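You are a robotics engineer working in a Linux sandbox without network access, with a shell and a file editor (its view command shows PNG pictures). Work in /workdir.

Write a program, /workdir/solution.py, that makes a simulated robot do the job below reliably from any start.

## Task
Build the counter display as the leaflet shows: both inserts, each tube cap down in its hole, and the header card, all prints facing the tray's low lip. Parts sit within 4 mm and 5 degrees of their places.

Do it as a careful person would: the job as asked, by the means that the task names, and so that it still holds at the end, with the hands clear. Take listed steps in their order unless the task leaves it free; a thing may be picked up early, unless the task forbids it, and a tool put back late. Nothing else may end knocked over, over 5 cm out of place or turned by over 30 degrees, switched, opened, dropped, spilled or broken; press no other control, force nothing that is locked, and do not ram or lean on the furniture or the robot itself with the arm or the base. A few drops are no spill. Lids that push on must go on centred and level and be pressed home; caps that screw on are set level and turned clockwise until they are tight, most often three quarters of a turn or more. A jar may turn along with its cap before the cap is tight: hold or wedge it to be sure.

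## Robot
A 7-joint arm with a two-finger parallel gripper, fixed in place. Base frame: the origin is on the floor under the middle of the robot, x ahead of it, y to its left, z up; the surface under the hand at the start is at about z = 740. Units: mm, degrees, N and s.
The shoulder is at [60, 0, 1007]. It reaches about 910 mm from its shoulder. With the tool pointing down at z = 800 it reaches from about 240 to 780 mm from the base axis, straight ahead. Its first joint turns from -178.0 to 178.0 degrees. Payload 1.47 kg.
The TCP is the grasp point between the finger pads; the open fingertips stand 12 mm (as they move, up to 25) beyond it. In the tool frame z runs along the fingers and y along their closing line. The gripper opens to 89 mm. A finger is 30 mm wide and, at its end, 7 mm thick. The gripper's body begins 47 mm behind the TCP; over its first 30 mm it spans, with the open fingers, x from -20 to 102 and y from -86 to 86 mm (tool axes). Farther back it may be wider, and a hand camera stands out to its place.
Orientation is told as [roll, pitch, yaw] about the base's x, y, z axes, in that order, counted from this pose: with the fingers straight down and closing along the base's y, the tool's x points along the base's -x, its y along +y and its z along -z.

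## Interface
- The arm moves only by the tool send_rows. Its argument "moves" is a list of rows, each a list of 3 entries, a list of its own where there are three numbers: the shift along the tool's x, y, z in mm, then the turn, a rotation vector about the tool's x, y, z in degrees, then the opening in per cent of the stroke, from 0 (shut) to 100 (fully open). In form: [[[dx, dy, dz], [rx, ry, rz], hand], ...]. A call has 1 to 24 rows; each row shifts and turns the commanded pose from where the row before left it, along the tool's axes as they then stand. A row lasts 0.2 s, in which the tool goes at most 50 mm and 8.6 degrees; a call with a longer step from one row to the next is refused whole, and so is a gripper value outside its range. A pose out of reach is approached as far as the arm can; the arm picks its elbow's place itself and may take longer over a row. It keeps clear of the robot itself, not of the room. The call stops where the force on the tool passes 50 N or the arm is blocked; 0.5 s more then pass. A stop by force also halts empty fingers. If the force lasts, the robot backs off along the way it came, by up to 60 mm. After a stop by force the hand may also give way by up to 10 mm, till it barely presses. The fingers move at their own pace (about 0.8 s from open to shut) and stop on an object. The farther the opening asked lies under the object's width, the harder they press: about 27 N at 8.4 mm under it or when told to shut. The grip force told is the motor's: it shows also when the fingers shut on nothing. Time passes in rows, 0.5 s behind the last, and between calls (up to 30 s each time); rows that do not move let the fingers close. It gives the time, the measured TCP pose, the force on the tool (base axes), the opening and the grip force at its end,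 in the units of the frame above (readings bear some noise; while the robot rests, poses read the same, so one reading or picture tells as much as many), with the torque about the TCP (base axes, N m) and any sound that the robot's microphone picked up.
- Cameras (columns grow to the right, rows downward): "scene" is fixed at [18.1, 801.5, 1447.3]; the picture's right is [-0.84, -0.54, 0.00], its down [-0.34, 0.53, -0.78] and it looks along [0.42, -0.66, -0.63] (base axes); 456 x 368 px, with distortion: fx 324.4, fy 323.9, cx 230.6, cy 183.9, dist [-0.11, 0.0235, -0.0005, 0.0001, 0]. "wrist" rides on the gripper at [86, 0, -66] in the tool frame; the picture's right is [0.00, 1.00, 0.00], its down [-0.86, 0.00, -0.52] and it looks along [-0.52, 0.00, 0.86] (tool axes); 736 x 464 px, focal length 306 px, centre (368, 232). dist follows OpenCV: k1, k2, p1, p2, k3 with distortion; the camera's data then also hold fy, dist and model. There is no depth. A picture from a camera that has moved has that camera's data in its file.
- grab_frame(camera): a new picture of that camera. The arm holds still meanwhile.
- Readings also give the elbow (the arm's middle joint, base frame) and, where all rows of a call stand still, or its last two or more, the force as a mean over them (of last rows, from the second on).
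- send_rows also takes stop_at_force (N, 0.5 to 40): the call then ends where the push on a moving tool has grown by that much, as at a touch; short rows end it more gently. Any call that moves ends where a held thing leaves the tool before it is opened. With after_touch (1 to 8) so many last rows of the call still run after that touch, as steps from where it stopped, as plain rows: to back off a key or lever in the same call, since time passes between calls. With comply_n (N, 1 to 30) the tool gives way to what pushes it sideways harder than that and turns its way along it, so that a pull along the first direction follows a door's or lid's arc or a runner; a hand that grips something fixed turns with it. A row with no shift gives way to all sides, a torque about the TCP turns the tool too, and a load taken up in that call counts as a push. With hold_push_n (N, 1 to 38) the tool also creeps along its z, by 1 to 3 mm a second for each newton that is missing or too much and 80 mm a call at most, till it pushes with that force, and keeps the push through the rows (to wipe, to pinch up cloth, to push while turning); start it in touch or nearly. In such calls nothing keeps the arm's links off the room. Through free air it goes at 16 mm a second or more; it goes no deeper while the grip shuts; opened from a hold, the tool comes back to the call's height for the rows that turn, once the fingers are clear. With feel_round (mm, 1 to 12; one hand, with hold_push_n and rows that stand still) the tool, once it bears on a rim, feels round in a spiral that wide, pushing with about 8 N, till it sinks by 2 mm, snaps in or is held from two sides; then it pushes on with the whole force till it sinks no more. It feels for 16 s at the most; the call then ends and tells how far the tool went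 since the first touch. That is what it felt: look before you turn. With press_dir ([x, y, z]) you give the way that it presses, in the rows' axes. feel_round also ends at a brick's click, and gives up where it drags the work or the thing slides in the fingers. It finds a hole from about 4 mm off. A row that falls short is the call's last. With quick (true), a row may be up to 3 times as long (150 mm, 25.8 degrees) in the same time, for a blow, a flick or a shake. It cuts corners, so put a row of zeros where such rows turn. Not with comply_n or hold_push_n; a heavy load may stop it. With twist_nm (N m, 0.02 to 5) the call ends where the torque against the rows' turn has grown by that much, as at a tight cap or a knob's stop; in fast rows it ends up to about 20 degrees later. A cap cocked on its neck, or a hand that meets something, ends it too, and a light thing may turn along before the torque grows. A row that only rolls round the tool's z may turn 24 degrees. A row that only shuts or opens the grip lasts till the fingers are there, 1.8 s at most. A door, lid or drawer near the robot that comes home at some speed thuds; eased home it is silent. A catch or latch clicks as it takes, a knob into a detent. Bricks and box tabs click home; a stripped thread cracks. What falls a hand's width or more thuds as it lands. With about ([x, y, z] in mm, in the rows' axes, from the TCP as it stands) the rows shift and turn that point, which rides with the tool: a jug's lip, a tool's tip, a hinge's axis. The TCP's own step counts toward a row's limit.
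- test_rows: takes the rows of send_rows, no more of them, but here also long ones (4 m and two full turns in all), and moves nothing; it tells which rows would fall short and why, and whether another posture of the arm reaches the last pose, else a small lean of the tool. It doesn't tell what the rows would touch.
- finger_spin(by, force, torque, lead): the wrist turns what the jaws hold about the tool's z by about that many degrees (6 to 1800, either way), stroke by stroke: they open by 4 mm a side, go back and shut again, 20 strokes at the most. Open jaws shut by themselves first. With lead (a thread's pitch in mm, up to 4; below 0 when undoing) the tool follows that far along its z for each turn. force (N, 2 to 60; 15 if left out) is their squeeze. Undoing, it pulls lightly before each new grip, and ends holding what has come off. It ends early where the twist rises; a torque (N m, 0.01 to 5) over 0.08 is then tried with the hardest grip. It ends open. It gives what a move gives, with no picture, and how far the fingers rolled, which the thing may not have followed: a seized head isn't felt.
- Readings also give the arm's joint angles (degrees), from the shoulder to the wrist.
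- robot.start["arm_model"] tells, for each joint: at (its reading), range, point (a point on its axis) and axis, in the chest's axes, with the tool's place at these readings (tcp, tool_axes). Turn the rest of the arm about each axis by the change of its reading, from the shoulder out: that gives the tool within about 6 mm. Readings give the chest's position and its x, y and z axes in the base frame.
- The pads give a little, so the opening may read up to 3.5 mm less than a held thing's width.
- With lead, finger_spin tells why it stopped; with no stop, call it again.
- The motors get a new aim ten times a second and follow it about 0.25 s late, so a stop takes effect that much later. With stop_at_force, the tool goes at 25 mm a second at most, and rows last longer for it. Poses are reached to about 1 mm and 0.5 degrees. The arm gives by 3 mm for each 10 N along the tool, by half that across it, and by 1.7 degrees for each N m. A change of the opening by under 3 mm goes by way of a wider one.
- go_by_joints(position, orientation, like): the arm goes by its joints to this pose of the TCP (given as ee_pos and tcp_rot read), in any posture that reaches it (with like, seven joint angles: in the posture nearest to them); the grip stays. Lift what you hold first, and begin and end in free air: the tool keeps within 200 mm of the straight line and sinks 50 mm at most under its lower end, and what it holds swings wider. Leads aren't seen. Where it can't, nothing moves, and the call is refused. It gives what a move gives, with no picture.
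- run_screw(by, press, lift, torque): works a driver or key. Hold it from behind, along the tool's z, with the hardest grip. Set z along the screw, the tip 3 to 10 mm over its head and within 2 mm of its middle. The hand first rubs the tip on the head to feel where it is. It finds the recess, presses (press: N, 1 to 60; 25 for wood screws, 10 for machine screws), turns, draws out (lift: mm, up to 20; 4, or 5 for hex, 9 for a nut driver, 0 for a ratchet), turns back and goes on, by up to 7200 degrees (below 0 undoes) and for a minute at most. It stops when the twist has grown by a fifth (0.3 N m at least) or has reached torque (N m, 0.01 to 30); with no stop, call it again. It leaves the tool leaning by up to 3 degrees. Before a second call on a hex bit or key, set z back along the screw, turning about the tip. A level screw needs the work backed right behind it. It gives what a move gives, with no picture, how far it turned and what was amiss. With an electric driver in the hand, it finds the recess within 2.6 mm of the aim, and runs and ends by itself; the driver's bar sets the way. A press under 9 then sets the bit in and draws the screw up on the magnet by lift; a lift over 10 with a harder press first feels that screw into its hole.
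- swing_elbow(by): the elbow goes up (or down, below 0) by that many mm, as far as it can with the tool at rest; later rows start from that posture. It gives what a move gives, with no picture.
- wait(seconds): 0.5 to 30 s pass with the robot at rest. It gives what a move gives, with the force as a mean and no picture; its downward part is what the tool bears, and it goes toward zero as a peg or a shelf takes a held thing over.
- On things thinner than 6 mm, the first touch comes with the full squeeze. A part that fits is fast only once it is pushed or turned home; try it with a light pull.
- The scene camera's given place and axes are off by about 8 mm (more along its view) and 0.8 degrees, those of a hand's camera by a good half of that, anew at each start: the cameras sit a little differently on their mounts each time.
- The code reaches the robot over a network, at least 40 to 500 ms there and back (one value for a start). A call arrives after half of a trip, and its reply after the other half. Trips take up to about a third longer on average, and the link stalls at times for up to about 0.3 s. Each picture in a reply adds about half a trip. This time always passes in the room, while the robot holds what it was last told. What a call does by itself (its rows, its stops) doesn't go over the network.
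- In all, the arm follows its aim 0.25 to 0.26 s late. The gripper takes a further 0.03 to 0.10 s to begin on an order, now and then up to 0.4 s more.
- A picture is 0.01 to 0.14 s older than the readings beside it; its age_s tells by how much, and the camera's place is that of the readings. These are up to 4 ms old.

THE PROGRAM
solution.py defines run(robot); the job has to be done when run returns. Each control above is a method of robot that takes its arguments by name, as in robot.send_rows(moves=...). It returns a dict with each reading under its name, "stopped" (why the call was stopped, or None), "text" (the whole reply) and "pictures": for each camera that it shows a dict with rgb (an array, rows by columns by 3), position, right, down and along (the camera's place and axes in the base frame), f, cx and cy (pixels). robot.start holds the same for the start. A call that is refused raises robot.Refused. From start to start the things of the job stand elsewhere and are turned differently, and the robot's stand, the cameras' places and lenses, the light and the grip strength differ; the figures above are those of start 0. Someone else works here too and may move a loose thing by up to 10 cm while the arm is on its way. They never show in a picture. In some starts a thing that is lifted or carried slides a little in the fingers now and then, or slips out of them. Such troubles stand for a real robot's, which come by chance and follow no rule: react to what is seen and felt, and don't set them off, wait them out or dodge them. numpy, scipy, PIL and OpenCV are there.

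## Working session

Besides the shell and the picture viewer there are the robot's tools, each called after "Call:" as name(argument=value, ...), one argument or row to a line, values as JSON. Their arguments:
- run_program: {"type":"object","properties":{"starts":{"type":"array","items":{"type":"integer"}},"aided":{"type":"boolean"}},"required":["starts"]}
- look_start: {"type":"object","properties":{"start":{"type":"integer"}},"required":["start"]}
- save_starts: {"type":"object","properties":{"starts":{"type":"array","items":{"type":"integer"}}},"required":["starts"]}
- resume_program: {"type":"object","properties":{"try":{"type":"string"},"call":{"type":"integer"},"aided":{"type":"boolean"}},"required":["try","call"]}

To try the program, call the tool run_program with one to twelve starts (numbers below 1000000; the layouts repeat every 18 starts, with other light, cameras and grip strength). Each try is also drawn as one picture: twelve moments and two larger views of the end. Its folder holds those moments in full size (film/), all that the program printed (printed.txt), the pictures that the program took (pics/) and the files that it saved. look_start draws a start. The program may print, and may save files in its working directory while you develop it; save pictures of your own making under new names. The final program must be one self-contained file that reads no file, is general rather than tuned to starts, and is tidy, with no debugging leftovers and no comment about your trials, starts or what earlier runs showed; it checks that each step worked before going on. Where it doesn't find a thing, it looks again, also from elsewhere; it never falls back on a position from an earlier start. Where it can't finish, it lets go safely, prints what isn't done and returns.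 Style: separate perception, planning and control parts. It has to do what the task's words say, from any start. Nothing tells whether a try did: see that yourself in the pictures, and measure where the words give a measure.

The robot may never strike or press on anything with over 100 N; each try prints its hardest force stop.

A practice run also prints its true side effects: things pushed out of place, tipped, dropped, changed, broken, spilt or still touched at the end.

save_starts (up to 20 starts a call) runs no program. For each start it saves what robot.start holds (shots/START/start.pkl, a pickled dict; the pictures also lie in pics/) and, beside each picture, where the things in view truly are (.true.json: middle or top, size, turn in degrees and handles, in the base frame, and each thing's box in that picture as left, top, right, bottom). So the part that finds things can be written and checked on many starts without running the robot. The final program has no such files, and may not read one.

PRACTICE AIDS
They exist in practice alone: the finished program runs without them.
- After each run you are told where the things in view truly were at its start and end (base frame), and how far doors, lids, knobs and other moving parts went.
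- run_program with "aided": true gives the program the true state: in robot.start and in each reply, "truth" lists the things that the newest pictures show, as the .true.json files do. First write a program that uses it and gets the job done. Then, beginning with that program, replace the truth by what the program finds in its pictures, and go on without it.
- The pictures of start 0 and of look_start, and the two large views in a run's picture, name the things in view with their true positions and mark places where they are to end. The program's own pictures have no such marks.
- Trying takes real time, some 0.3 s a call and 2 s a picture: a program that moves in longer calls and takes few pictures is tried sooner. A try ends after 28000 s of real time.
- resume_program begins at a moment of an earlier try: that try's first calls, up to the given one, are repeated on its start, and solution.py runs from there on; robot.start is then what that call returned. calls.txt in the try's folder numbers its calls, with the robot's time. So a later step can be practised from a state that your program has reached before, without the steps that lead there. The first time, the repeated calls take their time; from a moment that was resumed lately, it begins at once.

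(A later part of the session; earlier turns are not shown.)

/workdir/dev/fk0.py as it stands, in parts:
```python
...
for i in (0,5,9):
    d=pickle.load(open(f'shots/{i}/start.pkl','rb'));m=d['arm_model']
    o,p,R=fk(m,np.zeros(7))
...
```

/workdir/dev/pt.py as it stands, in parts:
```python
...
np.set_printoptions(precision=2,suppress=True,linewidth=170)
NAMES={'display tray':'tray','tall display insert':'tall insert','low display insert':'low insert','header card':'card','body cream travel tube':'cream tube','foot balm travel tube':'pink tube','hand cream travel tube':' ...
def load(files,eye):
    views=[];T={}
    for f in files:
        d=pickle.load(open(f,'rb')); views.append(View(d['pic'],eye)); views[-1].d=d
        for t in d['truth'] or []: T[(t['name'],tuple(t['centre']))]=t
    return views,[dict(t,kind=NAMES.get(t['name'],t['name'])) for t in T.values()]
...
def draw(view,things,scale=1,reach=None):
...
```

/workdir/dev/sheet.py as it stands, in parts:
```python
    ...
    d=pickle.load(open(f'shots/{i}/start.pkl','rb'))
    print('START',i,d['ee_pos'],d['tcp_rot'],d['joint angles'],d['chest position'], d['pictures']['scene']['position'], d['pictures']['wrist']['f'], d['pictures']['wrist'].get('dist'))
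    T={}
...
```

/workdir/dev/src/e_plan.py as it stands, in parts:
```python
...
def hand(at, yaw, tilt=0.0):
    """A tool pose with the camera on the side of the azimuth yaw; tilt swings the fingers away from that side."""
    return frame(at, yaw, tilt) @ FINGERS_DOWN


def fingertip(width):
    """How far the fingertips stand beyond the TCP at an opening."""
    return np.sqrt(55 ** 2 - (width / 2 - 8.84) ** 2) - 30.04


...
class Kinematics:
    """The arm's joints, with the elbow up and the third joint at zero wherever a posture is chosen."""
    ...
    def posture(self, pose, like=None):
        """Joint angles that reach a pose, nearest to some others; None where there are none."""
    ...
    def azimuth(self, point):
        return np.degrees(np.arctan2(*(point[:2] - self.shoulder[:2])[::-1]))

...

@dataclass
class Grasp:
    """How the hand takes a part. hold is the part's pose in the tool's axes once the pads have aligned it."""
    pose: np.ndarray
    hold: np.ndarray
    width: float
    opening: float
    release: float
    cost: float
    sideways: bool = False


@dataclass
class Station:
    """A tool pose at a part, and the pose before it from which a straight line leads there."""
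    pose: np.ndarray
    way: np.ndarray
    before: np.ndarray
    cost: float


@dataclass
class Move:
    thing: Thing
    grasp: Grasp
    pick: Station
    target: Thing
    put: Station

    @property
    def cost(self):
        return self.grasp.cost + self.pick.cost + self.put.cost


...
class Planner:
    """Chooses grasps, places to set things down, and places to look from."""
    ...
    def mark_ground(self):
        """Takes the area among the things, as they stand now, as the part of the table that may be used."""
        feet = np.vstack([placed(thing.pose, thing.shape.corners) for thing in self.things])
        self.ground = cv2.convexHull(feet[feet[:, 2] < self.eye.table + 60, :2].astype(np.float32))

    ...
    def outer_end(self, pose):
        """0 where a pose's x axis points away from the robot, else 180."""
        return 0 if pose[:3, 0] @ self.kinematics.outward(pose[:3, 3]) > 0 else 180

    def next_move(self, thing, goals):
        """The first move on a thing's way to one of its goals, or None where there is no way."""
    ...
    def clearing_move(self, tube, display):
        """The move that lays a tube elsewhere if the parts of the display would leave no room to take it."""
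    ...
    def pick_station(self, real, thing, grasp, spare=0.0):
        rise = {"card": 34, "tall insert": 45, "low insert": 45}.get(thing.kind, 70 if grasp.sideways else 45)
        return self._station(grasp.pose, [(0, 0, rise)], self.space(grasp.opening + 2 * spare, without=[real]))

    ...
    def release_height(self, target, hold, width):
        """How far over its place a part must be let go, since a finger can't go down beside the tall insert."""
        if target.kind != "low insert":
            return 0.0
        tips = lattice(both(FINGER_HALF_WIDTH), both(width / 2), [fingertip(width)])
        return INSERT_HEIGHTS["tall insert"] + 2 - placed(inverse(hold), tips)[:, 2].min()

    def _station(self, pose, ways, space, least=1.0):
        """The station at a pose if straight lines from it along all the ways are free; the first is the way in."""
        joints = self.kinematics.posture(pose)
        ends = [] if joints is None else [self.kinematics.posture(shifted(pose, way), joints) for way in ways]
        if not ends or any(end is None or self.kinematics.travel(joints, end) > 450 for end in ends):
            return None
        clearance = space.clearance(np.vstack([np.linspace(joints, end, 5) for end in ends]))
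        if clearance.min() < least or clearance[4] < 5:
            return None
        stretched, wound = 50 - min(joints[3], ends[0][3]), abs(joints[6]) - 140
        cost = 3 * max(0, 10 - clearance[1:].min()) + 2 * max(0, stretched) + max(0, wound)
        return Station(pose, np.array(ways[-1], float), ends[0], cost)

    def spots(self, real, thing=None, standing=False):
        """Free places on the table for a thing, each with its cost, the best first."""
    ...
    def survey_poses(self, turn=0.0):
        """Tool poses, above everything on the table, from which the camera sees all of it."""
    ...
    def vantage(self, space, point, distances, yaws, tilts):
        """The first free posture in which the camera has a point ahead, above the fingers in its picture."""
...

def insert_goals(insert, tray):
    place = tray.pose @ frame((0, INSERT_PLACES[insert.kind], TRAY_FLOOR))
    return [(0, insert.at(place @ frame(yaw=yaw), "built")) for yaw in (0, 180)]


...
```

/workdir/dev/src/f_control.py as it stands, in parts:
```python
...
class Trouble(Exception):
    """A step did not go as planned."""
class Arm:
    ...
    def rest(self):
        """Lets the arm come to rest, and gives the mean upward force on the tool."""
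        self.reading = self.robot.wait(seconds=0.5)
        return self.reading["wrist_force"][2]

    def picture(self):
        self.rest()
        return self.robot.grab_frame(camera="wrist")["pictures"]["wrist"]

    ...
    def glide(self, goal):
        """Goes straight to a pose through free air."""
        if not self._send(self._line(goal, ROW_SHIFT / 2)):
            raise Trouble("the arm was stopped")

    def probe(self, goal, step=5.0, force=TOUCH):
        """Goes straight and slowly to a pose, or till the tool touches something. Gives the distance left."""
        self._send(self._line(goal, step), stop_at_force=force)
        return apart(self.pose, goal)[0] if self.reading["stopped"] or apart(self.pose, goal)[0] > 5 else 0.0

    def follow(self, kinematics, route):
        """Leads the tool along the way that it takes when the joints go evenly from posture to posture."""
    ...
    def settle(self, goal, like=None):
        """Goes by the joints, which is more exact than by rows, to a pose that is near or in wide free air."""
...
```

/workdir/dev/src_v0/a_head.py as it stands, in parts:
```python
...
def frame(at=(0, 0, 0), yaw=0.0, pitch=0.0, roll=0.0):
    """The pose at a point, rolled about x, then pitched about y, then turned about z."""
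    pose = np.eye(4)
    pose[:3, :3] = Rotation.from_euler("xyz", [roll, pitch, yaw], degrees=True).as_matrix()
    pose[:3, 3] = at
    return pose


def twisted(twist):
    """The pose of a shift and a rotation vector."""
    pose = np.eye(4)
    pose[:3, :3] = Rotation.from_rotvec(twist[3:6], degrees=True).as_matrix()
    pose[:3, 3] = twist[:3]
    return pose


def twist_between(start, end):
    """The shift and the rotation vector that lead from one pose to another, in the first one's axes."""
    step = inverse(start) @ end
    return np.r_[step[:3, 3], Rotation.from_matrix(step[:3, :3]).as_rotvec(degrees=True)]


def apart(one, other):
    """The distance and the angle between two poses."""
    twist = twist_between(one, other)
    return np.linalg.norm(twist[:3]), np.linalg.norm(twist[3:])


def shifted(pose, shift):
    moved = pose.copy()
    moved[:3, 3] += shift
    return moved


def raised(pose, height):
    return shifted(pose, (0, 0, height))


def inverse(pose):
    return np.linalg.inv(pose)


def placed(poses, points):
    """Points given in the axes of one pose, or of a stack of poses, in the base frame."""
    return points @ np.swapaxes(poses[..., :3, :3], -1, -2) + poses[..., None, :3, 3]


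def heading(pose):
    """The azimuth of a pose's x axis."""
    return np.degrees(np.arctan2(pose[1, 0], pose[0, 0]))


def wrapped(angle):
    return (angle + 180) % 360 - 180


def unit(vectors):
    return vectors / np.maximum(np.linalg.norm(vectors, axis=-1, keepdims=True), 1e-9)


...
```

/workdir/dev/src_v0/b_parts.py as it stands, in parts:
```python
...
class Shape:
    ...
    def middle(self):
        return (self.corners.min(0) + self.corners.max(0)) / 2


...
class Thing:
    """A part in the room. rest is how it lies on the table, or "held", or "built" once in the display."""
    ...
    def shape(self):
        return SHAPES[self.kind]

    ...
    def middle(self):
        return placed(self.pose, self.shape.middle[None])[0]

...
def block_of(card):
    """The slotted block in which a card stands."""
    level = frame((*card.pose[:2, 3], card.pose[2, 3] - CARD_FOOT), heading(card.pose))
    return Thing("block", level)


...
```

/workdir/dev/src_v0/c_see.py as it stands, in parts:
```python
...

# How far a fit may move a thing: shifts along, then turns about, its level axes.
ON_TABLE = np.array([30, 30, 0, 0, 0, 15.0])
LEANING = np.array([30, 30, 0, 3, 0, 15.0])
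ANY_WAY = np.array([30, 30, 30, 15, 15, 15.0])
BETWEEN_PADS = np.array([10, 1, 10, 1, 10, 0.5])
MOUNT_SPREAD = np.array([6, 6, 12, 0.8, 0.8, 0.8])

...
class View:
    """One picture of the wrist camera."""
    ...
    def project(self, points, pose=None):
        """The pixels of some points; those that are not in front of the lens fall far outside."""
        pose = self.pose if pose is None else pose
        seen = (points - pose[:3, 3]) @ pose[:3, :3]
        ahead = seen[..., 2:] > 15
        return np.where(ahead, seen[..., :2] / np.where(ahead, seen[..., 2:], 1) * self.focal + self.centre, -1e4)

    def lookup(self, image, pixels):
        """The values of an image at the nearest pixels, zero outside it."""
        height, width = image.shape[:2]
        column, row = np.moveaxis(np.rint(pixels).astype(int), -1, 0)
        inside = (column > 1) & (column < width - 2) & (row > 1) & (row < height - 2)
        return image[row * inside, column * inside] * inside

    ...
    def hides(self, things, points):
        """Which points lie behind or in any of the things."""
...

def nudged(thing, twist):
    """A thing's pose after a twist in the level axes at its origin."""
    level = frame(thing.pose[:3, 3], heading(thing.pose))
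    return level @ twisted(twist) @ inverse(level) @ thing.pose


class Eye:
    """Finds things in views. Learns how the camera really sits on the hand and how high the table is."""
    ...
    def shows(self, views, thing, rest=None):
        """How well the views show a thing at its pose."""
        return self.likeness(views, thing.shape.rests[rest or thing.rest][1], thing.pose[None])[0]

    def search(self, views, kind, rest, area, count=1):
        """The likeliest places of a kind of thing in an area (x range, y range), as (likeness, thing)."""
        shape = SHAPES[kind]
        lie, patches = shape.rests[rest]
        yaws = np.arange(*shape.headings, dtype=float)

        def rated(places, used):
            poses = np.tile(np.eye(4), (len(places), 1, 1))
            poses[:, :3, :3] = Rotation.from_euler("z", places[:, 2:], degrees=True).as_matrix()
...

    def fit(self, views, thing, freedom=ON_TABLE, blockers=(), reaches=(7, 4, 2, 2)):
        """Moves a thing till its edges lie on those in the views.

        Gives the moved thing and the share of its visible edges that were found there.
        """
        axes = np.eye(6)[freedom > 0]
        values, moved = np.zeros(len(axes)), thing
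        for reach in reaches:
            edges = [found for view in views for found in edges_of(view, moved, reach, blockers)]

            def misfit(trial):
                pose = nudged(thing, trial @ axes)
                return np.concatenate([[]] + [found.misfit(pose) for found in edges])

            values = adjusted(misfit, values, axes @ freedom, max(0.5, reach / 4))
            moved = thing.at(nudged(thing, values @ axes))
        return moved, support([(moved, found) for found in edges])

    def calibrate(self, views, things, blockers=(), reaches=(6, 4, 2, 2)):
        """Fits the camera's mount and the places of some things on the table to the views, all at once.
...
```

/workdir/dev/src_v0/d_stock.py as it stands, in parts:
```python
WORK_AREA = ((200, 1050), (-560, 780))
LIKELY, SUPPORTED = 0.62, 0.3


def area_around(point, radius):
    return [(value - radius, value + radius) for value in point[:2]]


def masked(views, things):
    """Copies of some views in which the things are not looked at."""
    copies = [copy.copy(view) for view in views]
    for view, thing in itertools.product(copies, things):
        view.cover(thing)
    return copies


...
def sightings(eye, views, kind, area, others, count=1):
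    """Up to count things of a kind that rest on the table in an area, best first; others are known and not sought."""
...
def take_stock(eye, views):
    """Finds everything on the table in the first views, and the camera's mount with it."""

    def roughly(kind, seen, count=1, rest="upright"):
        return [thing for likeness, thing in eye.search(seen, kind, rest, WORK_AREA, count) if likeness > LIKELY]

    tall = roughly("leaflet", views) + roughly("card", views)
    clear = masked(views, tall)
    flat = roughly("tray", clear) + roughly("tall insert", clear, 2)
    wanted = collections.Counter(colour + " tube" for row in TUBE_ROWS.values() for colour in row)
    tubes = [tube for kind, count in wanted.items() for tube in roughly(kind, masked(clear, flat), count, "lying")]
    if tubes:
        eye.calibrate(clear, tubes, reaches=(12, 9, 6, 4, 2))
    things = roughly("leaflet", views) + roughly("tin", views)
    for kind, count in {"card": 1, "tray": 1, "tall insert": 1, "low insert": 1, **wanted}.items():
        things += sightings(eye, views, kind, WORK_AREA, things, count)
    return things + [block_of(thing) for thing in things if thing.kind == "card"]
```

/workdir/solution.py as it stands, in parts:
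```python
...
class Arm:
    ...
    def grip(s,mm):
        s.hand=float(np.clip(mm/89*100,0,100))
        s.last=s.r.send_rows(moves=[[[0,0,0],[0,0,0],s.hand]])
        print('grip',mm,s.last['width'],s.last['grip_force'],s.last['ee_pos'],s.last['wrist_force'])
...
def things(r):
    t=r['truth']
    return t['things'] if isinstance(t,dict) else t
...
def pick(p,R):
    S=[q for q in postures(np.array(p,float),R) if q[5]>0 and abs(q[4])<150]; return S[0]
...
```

View /workdir/view/a.png

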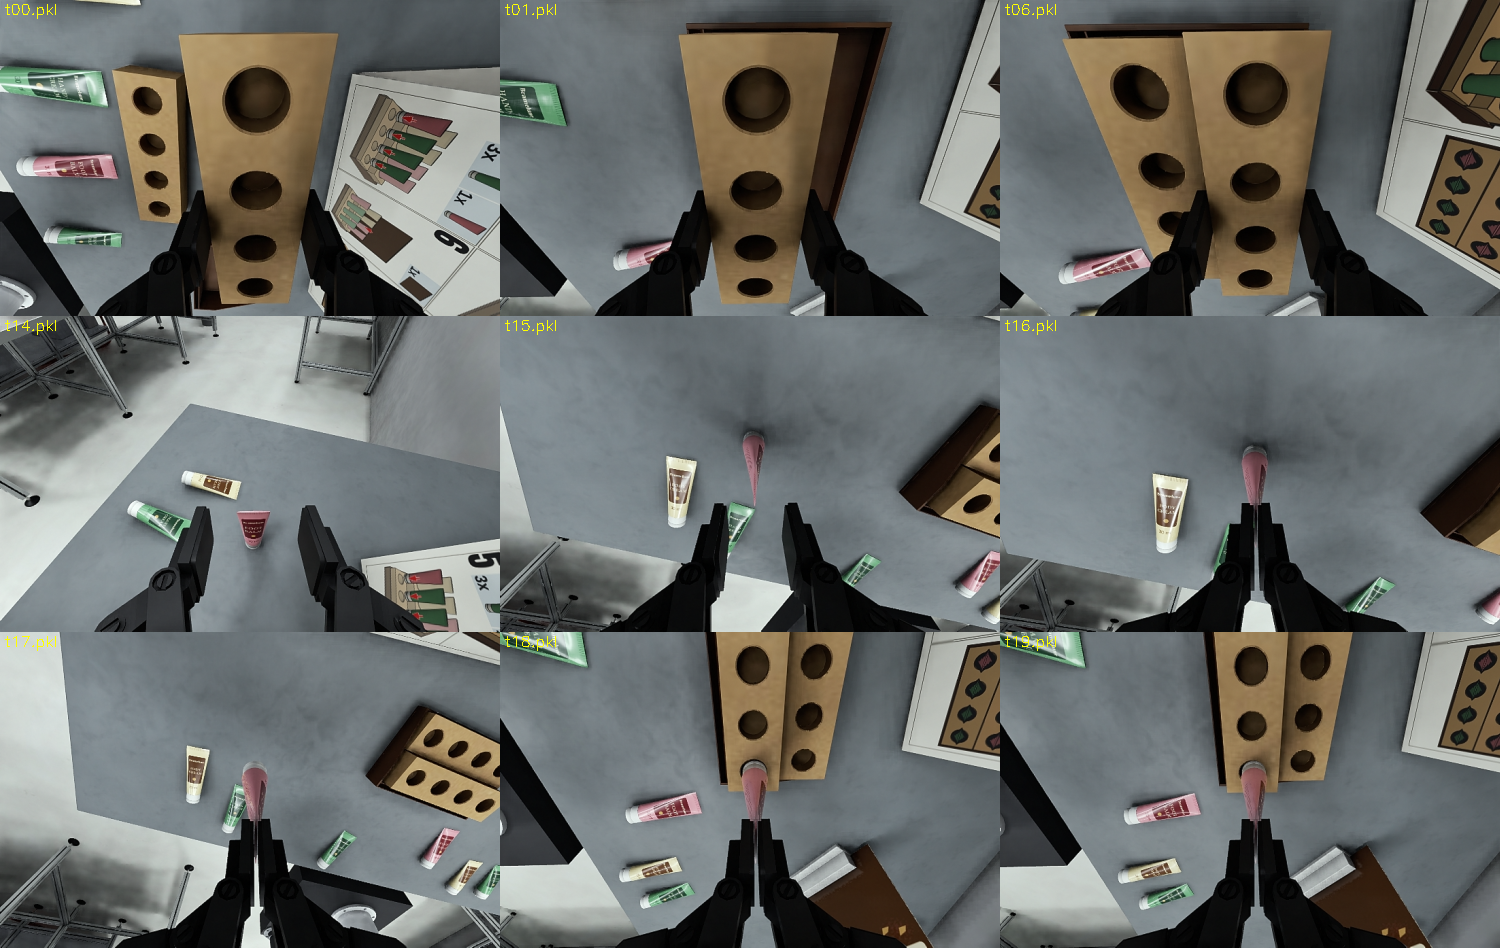

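```bash
cd /workdir; python3 - <<'EOF'
p='/workdir/dev/src/c_see.py'; s=open(p).read()
s=s.replace('''# How far a fit may move a thing: shifts along, then turns about, its level axes.
ON_TABLE = np.array([30, 30, 0, 0, 0, 15.0])
LEANING = np.array([30, 30, 0, 3, 0, 15.0])
ANY_WAY = np.array([30, 30, 30, 15, 15, 15.0])
BETWEEN_PADS = np.array([10, 1, 10, 1, 10, 0.5])
''','''# How far a fit may move a thing: shifts along, then turns about, its level axes or those of the fingers.
ON_TABLE = np.array([30, 30, 0, 0, 0, 15.0])
LEANING = np.array([30, 30, 0, 3, 0, 15.0])
ANY_WAY = np.array([30, 30, 30, 15, 15, 15.0])
BETWEEN_PADS = np.array([10, 1, 10, 1, 10, 0.5])
DANGLING = np.array([1, 0.2, 0.15, 2, 1, 0])
''')
s=s.replace('''def nudged(thing, twist):
    """A thing's pose after a twist in the level axes at its origin."""
    level = frame(thing.pose[:3, 3], heading(thing.pose))
    return level @ twisted(twist) @ inverse(level) @ thing.pose
''','''def nudged(thing, twist, pivot=None):
    """A thing's pose after a twist in the axes of a pivot, by default the level ones at its origin."""
    pivot = frame(thing.pose[:3, 3], heading(thing.pose)) if pivot is None else pivot
    return pivot @ twisted(twist) @ inverse(pivot) @ thing.pose
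''')
s=s.replace("def fit(self, views, thing, freedom=ON_TABLE, blockers=(), reaches=(7, 4, 2, 2)):","def fit(self, views, thing, freedom=ON_TABLE, blockers=(), reaches=(7, 4, 2, 2), pivot=None):")
s=s.replace("pose = nudged(thing, trial @ axes)","pose = nudged(thing, trial @ axes, pivot)").replace("thing.at(nudged(thing, values @ axes))","thing.at(nudged(thing, values @ axes, pivot))")
s=s.replace('''    def search(self, views''','''    def misses(self, view, thing, others):
        """Whether a view shows the whole place of a thing that rests on the table, and the thing is not there."""
        if thing.rest not in thing.shape.rests:
            return False
        points = placed(thing.pose, thing.shape.rests[thing.rest][1][1].points)
        sight = view.pose[:3, 3] - thing.middle
        if np.linalg.norm(sight) > 520 or unit(sight) @ (-thing.pose[:3, 1] if thing.kind == "card" else (0, 0, 1)) < 0.45:
            return False
        clear = view.lookup(view.open, view.project(points)) & ~view.hides(others, points)
        return clear.all() and self.shows([view], thing) < 0.35

    def search(self, views''')
open(p,'w').write(s)

p='/workdir/dev/src/e_plan.py'; s=open(p).read()
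s=s[:s.index('def insert_goals')]+'''@dataclass
class Place:
    """Where a part belongs: its pose in the axes of the part that bears it, and how far it sinks into that one."""
    kind: str
    base: Thing
    offset: np.ndarray
    depth: float
    part: Thing = None

    @property
    def pose(self):
        return self.base.pose @ self.offset

    def goals(self):
        turns = (0, 180) if self.kind in INSERT_HEIGHTS else (0,)
        return [(0, Thing(self.kind, self.pose @ frame(yaw=turn), "built")) for turn in turns]


def display_places(planner, tray, inserts):
    """The places in the leaflet's order. A row is filled from its inner end, so the camera sees the free holes."""
    places = [Place(kind, tray, frame((0, INSERT_PLACES[kind], TRAY_FLOOR)), TRAY_RIM - TRAY_FLOOR) for kind in INSERT_HEIGHTS]
    for kind, colours in TUBE_ROWS.items():
        row = [Place(colour + " tube", inserts[kind], frame((x, 0, INSERT_HEIGHTS[kind] - HOLE_DEPTH)), HOLE_DEPTH)
               for colour, x in zip(colours, HOLE_XS)]
        places += row if planner.outer_end(tray.pose) == 0 else row[::-1]
    return places + [Place("card", tray, frame((0, SLOT_MIDDLE, TRAY_FLOOR)), TRAY_RIM - TRAY_FLOOR)]


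def finished_display(planner, tray):
    """The inserts and the tubes as they will stand in the tray."""
    inserts = {kind: Thing(kind, tray.pose @ frame((0, y, TRAY_FLOOR))) for kind, y in INSERT_PLACES.items()}
    return [Thing(place.kind, place.pose, "built") for place in display_places(planner, tray, inserts)[:-1]]
'''
open(p,'w').write(s)

p='/workdir/dev/src/d_stock.py'; s=open(p).read()
s=s.replace('''LIKELY, SUPPORTED = 0.62, 0.3
''','''LIKELY, SUPPORTED = 0.62, 0.3
PARTS = collections.Counter(["card", "tray", *INSERT_HEIGHTS, *[colour + " tube" for row in TUBE_ROWS.values() for colour in row]])
''')
s=s.replace('''    wanted = collections.Counter(colour + " tube" for row in TUBE_ROWS.values() for colour in row)
    tubes = [tube for kind, count in wanted.items() for tube in roughly(kind, masked(clear, flat), count, "lying")]
''','''    tubes = [tube for kind, count in PARTS.items() if "lying" in SHAPES[kind].rests
             for tube in roughly(kind, masked(clear, flat), count, "lying")]
''')
s=s.replace('''{"card": 1, "tray": 1, "tall insert": 1, "low insert": 1, **wanted}.items()''','PARTS.items()')
open(p,'w').write(s)
EOF
cat > dev/src/g_job.py <<'EOF'


# ======================================================================================
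# The job
# ======================================================================================

SURVEY_HEIGHT = 360.0
ENTRY_OFFSETS = ((0, 0), (0, 0), (1.2, 0), (-1.2, 0), (0, 1.2), (0, -1.2), (2.4, 0), (-2.4, 0), (0, 2.4), (0, -2.4))


class Job:
    """Leads through the steps, and keeps track of where the things are."""

    def __init__(self, robot):
        self.arm, self.eye = Arm(robot), Eye()
        self.kinematics = Kinematics(np.add(robot.start["chest position"], robot.start["arm_model"]["point"][0]))
        self.things, self.places = [], []
        self.planner = Planner(self.kinematics, self.eye, self.things)
        self.move = None
        self.hold = None
        self.missed = set()

    def run(self):
        self.get_bearings()
        tray = self.the("tray")
        self.places = display_places(self.planner, tray, {kind: self.the(kind) for kind in INSERT_HEIGHTS})
        self.make_room(tray)
        for place in self.places:
            self.fill(place)
        self.rise()

    def the(self, kind):
        return next(thing for thing in self.things if thing.kind == kind)

    def others(self, thing):
        return [other for other in self.things if other is not thing]

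    # ---------------------------------------------------------------- getting about

    def space(self):
        if self.move is None:
            return self.planner.space(self.arm.opening)
        return self.planner.space(self.arm.width, self.move.thing, self.hold)

    def travel(self, joints):
        route = self.space().route(self.arm.joints, joints)
        if route is None:
            raise Trouble("there is no free way for the arm")
        self.arm.follow(self.kinematics, route)

    def rise(self):
        height = self.eye.table + SURVEY_HEIGHT - self.arm.pose[2, 3]
        if height > 0:
            self.arm.glide(raised(self.arm.aim, height))

    # ---------------------------------------------------------------- looking

    def look(self):
        """Takes a picture, and notes the things that it shows to be gone from their places."""
        view = View(self.arm.picture(), self.eye)
        if self.move is not None:
            self.move.thing.pose = self.arm.pose @ self.hold
        if self.planner.ground is not None:
            self.missed |= {thing for thing in self.things if thing.kind in PARTS
                            and self.eye.misses(view, thing, self.others(thing))}
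        return view

    def look_at(self, point, distances, yaws, tilts):
        """A view of a point from the first free one of some sides, counted from straight outward; or None."""
        joints = self.planner.vantage(self.space(), point, distances, self.kinematics.azimuth(point) + np.array(yaws), tilts)
        if joints is None:
            return None
        self.travel(joints)
        return self.look()

    def survey(self, turn):
        """Views of the whole table from high above it."""
        views = []
        for pose in self.planner.survey_poses(turn):
            joints = self.kinematics.posture(pose)
            if self.planner.ground is None:
                self.arm.settle(pose, joints)
            else:
                self.travel(joints)
            views.append(self.look())
        return views

    def get_bearings(self):
        """Finds all parts, the height of the table and the camera's mount."""
        self.rise()
        for turn in (0, 10, -10):
            views = self.survey(turn)
            self.things[:] = take_stock(self.eye, views)
            lacking = PARTS - collections.Counter(thing.kind for thing in self.things)
            if not lacking:
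                break
        else:
            raise Trouble("not found: " + ", ".join(lacking))
        self.planner.mark_ground()
        self.touch_table()
        tray = self.the("tray")
        for yaws, tilts in (((0, 30, -30), (0, -15)), ((90, 70, 50), (-10, -25, 5)), ((-90, -70, -50), (-10, -25, 5)),
                            ((-145, 145, -125, 125), (-10, 5, 20))):
            views.append(self.look_at(tray.middle, (250, 290, 330, 380), yaws, tilts))
        views = masked([view for view in views if view], [thing for thing in self.things if thing.kind in ("leaflet", "card")])
        flat = [thing for thing in self.things if thing.kind in PARTS and thing.kind != "card" and thing not in self.missed]
        self.eye.calibrate(views, flat, self.things)

    def touch_table(self):
        self.arm.grip(40)
        peg = Thing("pink tube", frame((*self.the("tray").middle[:2], self.eye.table)))
        for _, spot in self.planner.spots(peg, standing=True):
            point = spot.pose[:3, 3] + (0, 0, fingertip(40))
            pose = hand(point, self.kinematics.azimuth(point))
            station = self.planner.station(raised(pose, 3), [(0, 0, 40)], self.space())
            if station is not None:
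                self.travel(station.before)
                self.arm.probe(raised(pose, 12))
                touched = self.arm.probe(raised(pose, -15), step=2.5, force=3) > 0
                change = self.arm.pose[2, 3] - pose[2, 3]
                self.arm.glide(raised(pose, 50))
                if touched and abs(change) < 12:
                    self.eye.table += change
                    for thing in self.things:
                        thing.pose = raised(thing.pose, change)
                return

    def refit(self, view, thing):
        """Corrects a resting thing's pose by a view. Tells whether the view bears it out."""
        fitted, share = self.eye.fit([view], thing, ON_TABLE, self.others(thing), (12, 7, 4, 2, 2))
        if share > SUPPORTED and (thing.rest == "built" or self.eye.shows([view], fitted) > 0.5):
            thing.pose = fitted.pose
            return True
        return False

    def find(self, thing):
        """Looks for a thing that is not where it was: around that place from several sides, then everywhere."""
        point = np.r_[thing.middle[:2], self.eye.table]

        def outlooks():
            for yaws in ((0, 30, -30), (80, 55), (-80, -55)):
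                yield [self.look_at(point, (380, 430, 330, 500), yaws, (-23, -10, -40, -55))], area_around(point, 190)
            for turn in (0, 10):
                yield self.survey(turn), WORK_AREA

        for views, area in outlooks():
            found = all(views) and sightings(self.eye, views, thing.kind, area, self.others(thing))
            if found:
                thing.pose, thing.rest = found[0].pose, found[0].rest
                if thing.kind == "card":
                    self.the("block").pose = block_of(thing).pose
                self.missed.discard(thing)
                return
        raise Trouble(f"the {thing.kind} is lost")

    # ---------------------------------------------------------------- moving parts

    def make_room(self, tray):
        for tube in [thing for thing in self.things if thing.is_tube]:
            move = self.planner.clearing_move(tube, finished_display(self.planner, tray))
            if move is not None and self.take(move):
                self.set_down()

    def fill(self, place):
        """Brings a part to its place, by way of the table where it needs another grasp."""
        for _ in range(10):
            while self.missed:
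                self.find(next(iter(self.missed)))
            move = self.choose(place)
            if not self.take(move):
                continue
            if move.target.rest != "built":
                self.set_down()
            else:
                self.seat(place)
                return
        raise Trouble(f"the {place.kind} could not be placed")

    def choose(self, place):
        """The next move of the handiest part for a place."""
        parts = [thing for thing in self.things if thing.kind == place.kind and thing.rest != "built"]
        parts.sort(key=lambda thing: np.linalg.norm(thing.middle - self.arm.pose[:3, 3]) + 1000 * (thing.rest == "lying"))
        for part in parts:
            move = self.planner.next_move(part, place.goals())
            if move is not None:
                return move
        raise Trouble(f"there is no way to take the {place.kind}")

    def take(self, move):
        """Picks a thing up. Tells whether it was still where the move was planned for."""
        arm, thing, grasp, planned = self.arm, move.thing, move.grasp, move.thing.pose
        arm.grip(grasp.opening)
        self.travel(move.pick.before)
        view = self.look()
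        if thing.kind != "card" and not self.refit(view, thing):
            self.missed.add(thing)
            return False
        self.missed.discard(thing)
        pose = thing.pose @ inverse(planned) @ grasp.pose
        if apart(pose, grasp.pose)[0] > 8:
            return False
        arm.settle(shifted(pose, move.pick.way - (0, 0, 10)))
        if arm.probe(raised(pose, 3)) > 2:
            arm.glide(shifted(pose, move.pick.way))
            self.missed.add(thing)
            return False
        arm.settle(pose)
        arm.grip(grasp.width - 10)
        self.move, self.hold, thing.rest = move, grasp.hold, "held"
        arm.glide(shifted(pose, move.pick.way))
        return True

    def measure_hold(self, view):
        """Corrects by a view how the thing sits in the fingers. Tells whether the view shows it there."""
        thing = self.move.thing
        freedom = DANGLING if thing.is_tube else BETWEEN_PADS
        pinch = self.arm.pose @ frame((0, 0, fingertip(self.move.grasp.width) - 5))
        fitted, share = self.eye.fit([view], thing, freedom, reaches=(12, 7, 4, 2, 2), pivot=pinch)
        if share > SUPPORTED:
            thing.pose, self.hold = fitted.pose, inverse(self.arm.pose) @ fitted.pose
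        return share > SUPPORTED

    def set_down(self):
        arm, move = self.arm, self.move
        self.travel(move.put.before)
        self.look()
        pose = move.target.pose @ inverse(self.hold)
        arm.probe(raised(pose, 8))
        if not 1 < arm.probe(raised(pose, -8), step=2.5, force=3) < 16:
            raise Trouble("the table was not where it was expected")
        self.let_go(move.target, move.put.way)

    def let_go(self, target, way):
        thing = self.move.thing
        self.arm.grip(self.move.grasp.release)
        thing.pose, thing.rest, self.move = target.pose, target.rest, None
        self.arm.glide(shifted(self.arm.aim, way))

    def seat(self, place):
        """Lowers the held part into its place, and tries again beside it where it meets the rim."""
        arm, move = self.arm, self.move
        self.travel(move.put.before)
        for across in ENTRY_OFFSETS:
            view = self.look()
            if place.kind != "card":
                self.measure_hold(view)
            self.refit(view, place.base)
            target = min((goal for _, goal in place.goals()), key=lambda goal: apart(goal.pose, move.target.pose)[1])
            pose = target.pose @ inverse(self.hold)
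            if self.enter(place, shifted(pose, place.pose[:3, :2] @ across)):
                self.let_go(place.goals()[0][1], move.put.way)
                place.part, place.base.rest = move.thing, "built"
                self.refit(self.look(), place.part if place.kind in INSERT_HEIGHTS else place.base)
                return
            arm.glide(shifted(move.put.pose, move.put.way))
        raise Trouble(f"the {place.kind} does not go in")

    def enter(self, place, pose):
        """Leads the tool down to a pose at which the held part sits in its place. Tells whether it got there."""
        arm = self.arm
        ahead = place.pose[:3, 1] * -3 * (place.kind in INSERT_HEIGHTS)
        drop = self.planner.release_height(self.move.target, self.hold, self.move.grasp.release)
        entry = raised(shifted(pose, ahead), drop or place.depth + 2)
        arm.settle(raised(entry, max(6, arm.pose[2, 3] - entry[2, 3])))
        if arm.probe(entry):
            return False
        if drop:
            arm.settle(raised(pose, drop))
            return True
        arm.settle(entry)
        free = arm.rest()
        arm.settle(raised(entry, -4.5))
        if arm.rest() - free > 3:
            return False
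        if ahead.any():
            if arm.probe(raised(shifted(pose, ahead), 4)) > 4:
                return False
            arm.settle(raised(pose, 4))
        return arm.probe(raised(pose, -6), step=3, force=3) < 12


def run(robot):
    Job(robot).run()
EOF
sed -i 's/self\._station(/self.station(/g; s/def _station(/def station(/' dev/src/e_plan.py
cat > dev/debug.py <<'EOF'


# ---- development logging (not part of the final program)
import pickle, time, traceback
np.set_printoptions(precision=1, suppress=True, linewidth=200)
NAMES={'display tray':'tray','tall display insert':'tall insert','low display insert':'low insert','header card':'card','body cream travel tube':'cream tube','foot balm travel tube':'pink tube','hand cream travel tube':'green tube','display leaflet':'leaflet','slotted block':'block'}
class Spy:
    def __init__(s,r): s.r=r; s.start=r.start; s.Refused=r.Refused; s.n=0; s.t=0; s.truth=[]; s.job=None; s.k=0; s.seen={}
    def __getattr__(s,name):
        def call(**kw):
            s.n+=1
            try: r=getattr(s.r,name)(**kw)
            except s.r.Refused as e: log('   REFUSED',name,str(e)[:80]); raise
            s.t=r.get('time_s',s.t)
            if r.get('stopped'): log('   stop:',r['stopped'][:(34 if 'as was asked' in r['stopped'] else 200)],r['ee_pos'],r['wrist_force'],r['torque'],'w',r['width'])
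            if 'thud' in r['text'] or 'sound' in r['text'] or 'heard' in r['text']: log('   SOUND',[l for l in r['text'].split('\n') if 'thud' in l or 'sound' in l or 'heard' in l])
            if name=='grab_frame':
                t=r.get('truth') or []; s.truth=[dict(x,kind=NAMES.get(x['name'],x['name'])) for x in (t['things'] if isinstance(t,dict) else t)]
                J=s.job; p=dict(r['pictures']['wrist']); p['png']=cv2.imencode('.png',p.pop('rgb'))[1]
                pickle.dump({'pic':p,'truth':s.truth,'tool':J.arm.pose,'width':J.arm.width,'mount':J.eye.mount,'table':J.eye.table,'grey':J.eye.grey,'things':[(x.kind,x.pose,x.rest) for x in J.things],'hold':J.hold if J.move else None,'sideways':bool(J.move and J.move.grasp.sideways),'call':s.n},open('p%03d.pkl'%s.k,'wb')); s.k+=1
            return r
        return call
SPY=None
def log(*a): print('%4d %5.0f'%(SPY.n,SPY.t),*a,flush=True)
def off(th):
    m=th.middle; c=[t for t in SPY.truth if t['kind']==th.kind]
    if not c: return '-'
    t=min(c,key=lambda t:np.linalg.norm(t['centre']-m)); dy=wrapped(heading(th.pose)-t['yaw'])
    if 'insert' in th.kind: dy=(dy+90)%180-90
    return 'err %s tilt %s'%(np.r_[m-t['centre'],dy],t.get('tilt'))
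def wrap(cls,name,before=None,after=None):
    f=getattr(cls,name,None)
    if f is None: return
    def g(self,*a,**k):
        c=before(self,*a,**k) if before else None
        r=f(self,*a,**k)
        if after: after(self,r,c,*a,**k)
        return r
    setattr(cls,name,g)
LAST={}
wrap(Eye,'fit',after=lambda s,r,c,*a,**k:LAST.update(share=r[1]))
wrap(Eye,'calibrate',after=lambda s,r,c,*a,**k:log('calibrated',np.round(twist_between(np.eye(4),s.mount),2).tolist(),'%.2f'%r,'table %.1f'%s.table))
wrap(Job,'fill',before=lambda s,p:log('=== FILL',p.kind,p.offset[:3,3]))
wrap(Job,'find',before=lambda s,t,*a:log('FIND',t.kind,t.middle),after=lambda s,r,c,t,*a:log('  found',t.rest,t.middle,off(t)))
wrap(Job,'take',before=lambda s,m:log('take',m.thing.kind,m.thing.rest,m.thing.middle,'->',m.target.rest,m.target.middle,'cost %d/%d/%d'%(m.grasp.cost,m.pick.cost,m.put.cost)),after=lambda s,r,c,m:log('  took',r,'w',s.arm.width))
wrap(Job,'refit',before=lambda s,v,t,*a,**k:t.pose,after=lambda s,r,c,v,t,*a,**k:log('  refit p%03d'%(SPY.k-1),t.kind,r,'%.2f'%LAST['share'],'moved',np.r_[(t.pose-c)[:2,3],wrapped(heading(t.pose)-heading(c))],off(t)))
wrap(Job,'measure_hold',after=lambda s,r,c,*a,**k:s.move and log('  hold p%03d'%(SPY.k-1),r,'%.2f'%LAST['share'],twist_between(s.move.grasp.hold,s.hold),off(s.move.thing),'w',s.arm.width))
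wrap(Job,'enter',after=lambda s,r,c,p,pose,*a,**k:log('  enter',r,'at',twist_between(pose,s.arm.pose)[:3]*[1,1,-1],s.arm.reading['wrist_force'],s.arm.reading['torque']))
wrap(Job,'look',before=lambda s:set(s.missed),after=lambda s,r,c:s.missed-c and log('  MISSED p%03d'%(SPY.k-1),[(t.kind,t.middle.round()) for t in s.missed-c]))
_init=Trouble.__init__
def _tinit(s,*a): log('  TROUBLE',*a); _init(s,*a)
Trouble.__init__=_tinit
_jinit=Job.__init__
def _ji(s,r): _jinit(s,r); r.job=s
Job.__init__=_ji
_run=run
def run(robot):
    global SPY
    SPY=Spy(robot); t0=time.time()
    import sys, io, contextlib
    with open('log.txt','w') as f:
        with contextlib.redirect_stdout(f):
            try: _run(SPY)
            except Exception: traceback.print_exc(file=f); err=traceback.format_exc()[-300:]
            else: err=''
    print('calls',SPY.n,'pics',SPY.k,'sim %.0f real %.0f cpu %.0f'%(SPY.t,time.time()-t0,time.process_time()),err)
EOF
cat > dev/mk.sh <<'EOF'
#!/bin/sh
cd /workdir; cat dev/src/*.py > solution.py; [ "$1" = final ] || cat dev/debug.py >> solution.py; python3 -m py_compile solution.py; python3 -m pyflakes solution.py 2>/dev/null | head; rm -rf __pycache__
EOF
chmod +x dev/mk.sh; dev/mk.sh; wc -l solution.py
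```

```text
1658 solution.py
```

Call:
run_program(
  starts=[0],
  aided=true,
)

```text
start 0: the program ran to its end; ended at 142 s after 92 calls; force stops 0; side effects: disp low is still touched; picture: runs/011_start0/film.png
truly, at the start (base frame, mm): display tray middle [526.0, 145.0, 759.0], turned 89.0 degrees; tall display insert middle [532.0, 418.0, 767.0], turned 97.0 degrees; low display insert middle [425.0, 373.0, 756.0], turned -92.0 degrees; header card middle [622.0, -160.0, 848.0], turned -130.0 degrees; body cream travel tube middle [368.0, 531.0, 748.0], turned -82.0 degrees; body cream travel tube middle [312.0, -141.0, 748.0], turned -85.0 degrees; foot balm travel tube middle [309.0, 340.0, 748.0], turned -90.0 degrees; foot balm travel tube middle [406.0, -322.0, 748.0], turned -64.0 degrees; foot balm travel tube middle [370.0, -8.0, 748.0], turned -85.0 degrees; hand cream travel tube middle [321.0, 442.0, 748.0], turned -92.0 degrees; hand cream travel tube middle [323.0, -220.0, 748.0], turned -78.0 degrees; hand cream travel tube middle [288.0, 200.0, 748.0], turned -103.0 degrees; slotted block middle [624.0, -162.0, 757.0], turned -130.0 degrees
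truly, at the end (base frame, mm): display tray middle [527.0, 145.0, 759.0], turned 89.0 degrees; tall display insert middle [505.0, 145.0, 772.0], turned 89.0 degrees; low display insert middle [562.0, 143.0, 813.0], turned -91.0 degrees; header card middle [622.0, -160.0, 848.0], turned -130.0 degrees; body cream travel tube middle [368.0, 531.0, 748.0], turned -82.0 degrees; body cream travel tube middle [312.0, -141.0, 748.0], turned -85.0 degrees; foot balm travel tube middle [309.0, 340.0, 748.0], turned -90.0 degrees; foot balm travel tube middle [406.0, -322.0, 748.0], turned -64.0 degrees; foot balm travel tube middle [370.0, -8.0, 748.0], turned -85.0 degrees; hand cream travel tube middle [321.0, 442.0, 748.0], turned -92.0 degrees; hand cream travel tube middle [323.0, -220.0, 748.0], turned -78.0 degrees; hand cream travel tube middle [288.0, 200.0, 748.0], turned -103.0 degrees; display leaflet middle [749.0, 293.0, 873.0], turned -81.0 degrees; slotted block middle [624.0, -162.0, 757.0], turned -130.0 degrees
calls 92 pics 17 sim 142 real 95 cpu 16 put.before)
    ~~~~~~~~~~~^^^^^^^^^^^^^^^^^
  File "solution.py", line 1358, in travel
    self.arm.follow(self.kinematics, route)
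    ~~~~~~~~~~~~~~~^^^^^^^^^^^^^^^^^^^^^^^^
  File "solution.py", line 1276, in follow
    raise Trouble("the arm was stopped")
<run_path>.Trouble: the arm was stopped
```

```bash
cd /workdir; cut -c1-250 runs/011_start0/log.txt | head -40
```

```text
  22    27 calibrated [-2.12, -3.94, -11.22, -0.28, -0.36, 0.48] 0.74 table 740.0
  27    48    stop: stopped in row 7: the force on the [510.4, -74.7, 764.2] [0.0, -0.2, 0.6] [-0.04, 0.03, -0.02] w 39.9
  45    74 calibrated [-2.2, -2.89, -12.01, -0.13, -0.3, 0.52] 0.81 table 740.4
  45    74 === FILL tall insert [ 0.  24.7  4. ]
  45    74 take tall insert upright [531.4 417.6 767.4] -> built [501.4 144.8 771.4] cost 0/0/15
  50    82   MISSED p011 [('tall insert', array([531., 418., 767.]))]
  50    82   refit p011 tall insert False 0.02 moved [0. 0. 0.] err [23.4 53.6  0.4 -0.2] tilt 0
  50    82   took False w 71.7
  50    82 FIND tall insert [531.4 417.6 767.4]
  54    89   found upright [507.2 363.8 767.4] err [-0.8 -0.2  0.4 -0. ] tilt 0
  54    89 take tall insert upright [507.2 363.8 767.4] -> built [501.4 144.8 771.4] cost 0/0/10
  58    96   refit p013 tall insert True 0.91 moved [-0.3 -0.1  0. ] err [-1.1 -0.3  0.4  0. ] tilt 0
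  63   102   took True w 54.6
  67   107   hold p014 True 0.81 [-0.  -1.  -0.3  0.2 -0.  -0.1] err [-0.8 -1.2  0.2 -0.4] tilt 0 w 54.6
  67   107   refit p014 tray False 0.97 moved [0. 0. 0.] err [ 0.1 -0.8  0.4 -0.3] tilt 0
  76   118    stop: stopped in row 4: the force on the [503.9, 144.7, 807.8] [-0.5, -0.7, 0.7] [0.01, -0.02, -0.02] w 54.6
  76   118   enter True at [-0.  -1.3  0.4] [-0.5, -0.7, 0.7] [0.01, -0.02, -0.02]
  80   121   refit p015 tall insert True 0.99 moved [ 0.7  0.1 -0. ] err [-0.9 -0.1  0.4 -0.3] tilt 0
  80   121 === FILL low insert [  0.  -31.4   4. ]
  80   121 take low insert upright [424.3 372.7 756.4] -> built [557.5 143.5 760.4] cost 0/0/24
  86   131   refit p016 low insert True 0.97 moved [-0.   0.5 -0. ] err [-0.8  0.1  0.4  0.2] tilt 0
  91   138   took True w 54.7
  92   142   TROUBLE the arm was stopped
Traceback (most recent call last):
  File "solution.py", line 1655, in run
    try: _run(SPY)
         ~~~~^^^^^
  File "solution.py", line 1592, in run
    Job(robot).run()
    ~~~~~~~~~~~~~~^^
  File "solution.py", line 1338, in run
    self.fill(place)
    ~~~~~~~~~^^^^^^^
  File "solution.py", line 1628, in g
    r=f(self,*a,**k)
  File "solution.py", line 1484, in fill
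    self.seat(place)
    ~~~~~~~~~^^^^^^^
  File "solution.py", line 1551, in seat
    self.travel(move.put.before)
```

```bash
cd /workdir; python3 - <<'EOF'
p='/workdir/dev/debug.py'; s=open(p).read()
s=s.replace("_init=Trouble","wrap(Arm,'_send',after=lambda s,r,c,poses,**k:(not r and not s.reading['stopped']) and log('  SHORT',len(poses),[np.round(apart(s.pose,p)[0]) for p in poses][-30:],s.joints,s.reading['text'][:300]))\n_init=Trouble",1)
open(p,'w').write(s)
EOF
dev/mk.sh; sed -n 84,95p runs/011_start0/calls.txt
```

```text
84 130.1 s go_by_joints
85 131.2 s wait
86 131.2 s grab_frame
87 132.4 s go_by_joints
88 134.4 s send_rows
89 135.3 s go_by_joints
90 136.5 s send_rows
91 137.7 s send_rows
92 141.9 s send_rows
```

Call:
run_program(
  starts=[0],
  aided=true,
)

```text
start 0: the program ran to its end; ended at 126 s after 84 calls; force stops 0; side effects: disp low is still touched; picture: runs/012_start0/film.png
truly, at the start (base frame, mm): display tray middle [526.0, 145.0, 759.0], turned 89.0 degrees; tall display insert middle [532.0, 418.0, 767.0], turned 97.0 degrees; low display insert middle [425.0, 373.0, 756.0], turned -92.0 degrees; header card middle [622.0, -160.0, 848.0], turned -130.0 degrees; body cream travel tube middle [368.0, 531.0, 748.0], turned -82.0 degrees; body cream travel tube middle [312.0, -141.0, 748.0], turned -85.0 degrees; foot balm travel tube middle [309.0, 340.0, 748.0], turned -90.0 degrees; foot balm travel tube middle [406.0, -322.0, 748.0], turned -64.0 degrees; foot balm travel tube middle [370.0, -8.0, 748.0], turned -85.0 degrees; hand cream travel tube middle [321.0, 442.0, 748.0], turned -92.0 degrees; hand cream travel tube middle [323.0, -220.0, 748.0], turned -78.0 degrees; hand cream travel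 tube middle [288.0, 200.0, 748.0], turned -103.0 degrees; slotted block middle [624.0, -162.0, 757.0], turned -130.0 degrees
truly, at the end (base frame, mm): display tray middle [526.0, 145.0, 759.0], turned 89.0 degrees; tall display insert middle [504.0, 146.0, 772.0], turned 89.0 degrees; low display insert middle [560.0, 143.0, 812.0], turned -91.0 degrees; header card middle [622.0, -160.0, 848.0], turned -130.0 degrees; body cream travel tube middle [368.0, 531.0, 748.0], turned -82.0 degrees; body cream travel tube middle [312.0, -141.0, 748.0], turned -85.0 degrees; foot balm travel tube middle [309.0, 340.0, 748.0], turned -90.0 degrees; foot balm travel tube middle [406.0, -322.0, 748.0], turned -64.0 degrees; foot balm travel tube middle [370.0, -8.0, 748.0], turned -85.0 degrees; hand cream travel tube middle [321.0, 442.0, 748.0], turned -92.0 degrees; hand cream travel tube middle [323.0, -220.0, 748.0], turned -78.0 degrees; hand cream travel tube middle [288.0, 200.0, 748.0], turned -103.0 degrees; display leaflet middle [749.0, 293.0, 873.0], turned -81.0 degrees; slotted block middle [624.0, -162.0, 757.0], turned -130.0 degrees
calls 84 pics 15 sim 126 real 91 cpu 16 put.before)
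    ~~~~~~~~~~~^^^^^^^^^^^^^^^^^
  File "solution.py", line 1358, in travel
    self.arm.follow(self.kinematics, route)
    ~~~~~~~~~~~~~~~^^^^^^^^^^^^^^^^^^^^^^^^
  File "solution.py", line 1276, in follow
    raise Trouble("the arm was stopped")
<run_path>.Trouble: the arm was stopped
```

```bash
cd /workdir; cut -c1-600 runs/012_start0/log.txt | grep -v '^  File\|^    [a-z~]' | head -32
```

```text
  22    26 calibrated [-1.84, -3.53, -11.56, -0.21, -0.37, 0.5] 0.75 table 740.0
  27    47    stop: stopped in row 7: the force on the [536.1, -54.3, 764.2] [-0.8, -0.1, 0.9] [0.02, -0.01, 0.0] w 39.9
  45    72 calibrated [-2.33, -2.57, -12.19, -0.07, -0.29, 0.51] 0.81 table 740.4
  45    72 === FILL tall insert [ 0.  24.7  4. ]
  45    72 take tall insert upright [531.4 417.6 767.4] -> built [501.4 144.8 771.4] cost 0/0/15
  50    80   refit p011 tall insert True 0.95 moved [-0.3 -0.1 -0.1] err [-0.9 -0.5  0.4 -0.2] tilt 0
  55    86   took True w 54.8
  59    91   hold p012 True 0.80 [ 0.1 -0.8 -0.2  0.2  0.3 -0.1] err [-0.9 -0.7 -0.1 -0.4] tilt 0 w 54.8
  59    91   refit p012 tray False 0.96 moved [0. 0. 0.] err [ 0.1 -0.7  0.4 -0.3] tilt 0
  68   102    stop: stopped in row 4: the force on the [502.7, 145.3, 807.2] [0.8, -0.2, 0.9] [0.02, -0.01, -0.02] w 54.8
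  68   102   enter True at [-0.1 -0.3 -0.1] [0.8, -0.2, 0.9] [0.02, -0.01, -0.02]
  72   105   refit p013 tall insert True 0.97 moved [ 0.2 -0.  -0. ] err [-1.4 -0.2  0.4 -0.3] tilt 0
  72   105 === FILL low insert [  0.  -31.4   4. ]
  72   105 take low insert upright [424.2 372.6 756.4] -> built [557.5 143.6 760.4] cost 0/0/24
  78   115   refit p014 low insert True 0.99 moved [ 0.   0.8 -0. ] err [-0.8  0.3  0.4  0.2] tilt 0
  83   121   took True w 55.1
  84   126   SHORT 16 [np.float64(267.0), np.float64(268.0), np.float64(270.0), np.float64(271.0), np.float64(260.0), np.float64(233.0), np.float64(196.0), np.float64(158.0), np.float64(120.0), np.float64(82.0), np.float64(45.0), np.float64(22.0), np.float64(17.0), np.float64(10.0), np.float64(3.0), np.float64(9.0)] [ 20.9  18.7  -5.2 115.    2.2  46.3 -74.4] time_s: 125.5
ee_pos: [560.7, 143.1, 841.0]
tcp_rot: [0.1, 0.0, -91.2]
wrist_force: [0.2, -1.5, 12.8]
torque: [-0.08, 0.38, -0.03]
width: 55.1
grip_force: 26.9
joint angles: [20.9, 18.7, -5.2, 115.0, 2.2, 46.3, -74.4]
elbow: [197.6, 45.4, 1268.1]
joints allow a turn about the tool's z of: [280.0, -1
  84   126   TROUBLE the arm was stopped
Traceback (most recent call last):
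<run_path>.Trouble: the arm was stopped
```

```bash
cd /workdir; cat >> dev/pt.py <<'EOF'
def shot(f,eye=None):
    d=pickle.load(open(f,'rb')); p=d['pic']; p['rgb']=cv2.imdecode(p['png'],1)
    if eye is None:
        eye=Eye(); eye.mount,eye.table,eye.grey=d['mount'],d['table'],d['grey']
    v=View(p,eye); v.d=d; v.things=[Thing(*t) for t in d['things']]
    for t in v.things:
        if t.rest=='held': t.pose=d['tool']@d['hold']
    v.truth=d['truth']; v.held=next((t for t in v.things if t.rest=='held'),None)
    v.get=lambda k:[t for t in v.things if t.kind==k][0]
    return v
EOF
cat > dev/t.py <<'EOF'
exec(open('/workdir/dev/pt.py').read())
v=shot('runs/012_start0/p012.pkl'); th,sh=v.eye.fit([v],v.held,ANY_WAY)
a=draw(v,[th],3,2)[90:1400,700:1600]
v=shot('runs/012_start0/p011.pkl'); th,sh=v.eye.fit([v],v.get('tall insert'),ANY_WAY)
b=draw(v,[th],3,2)[90:1400,750:1450]
cv2.imwrite('view/a.png',np.hstack([a,b])[:1000])
EOF
python3 dev/t.py
```

```text
(no output)
```

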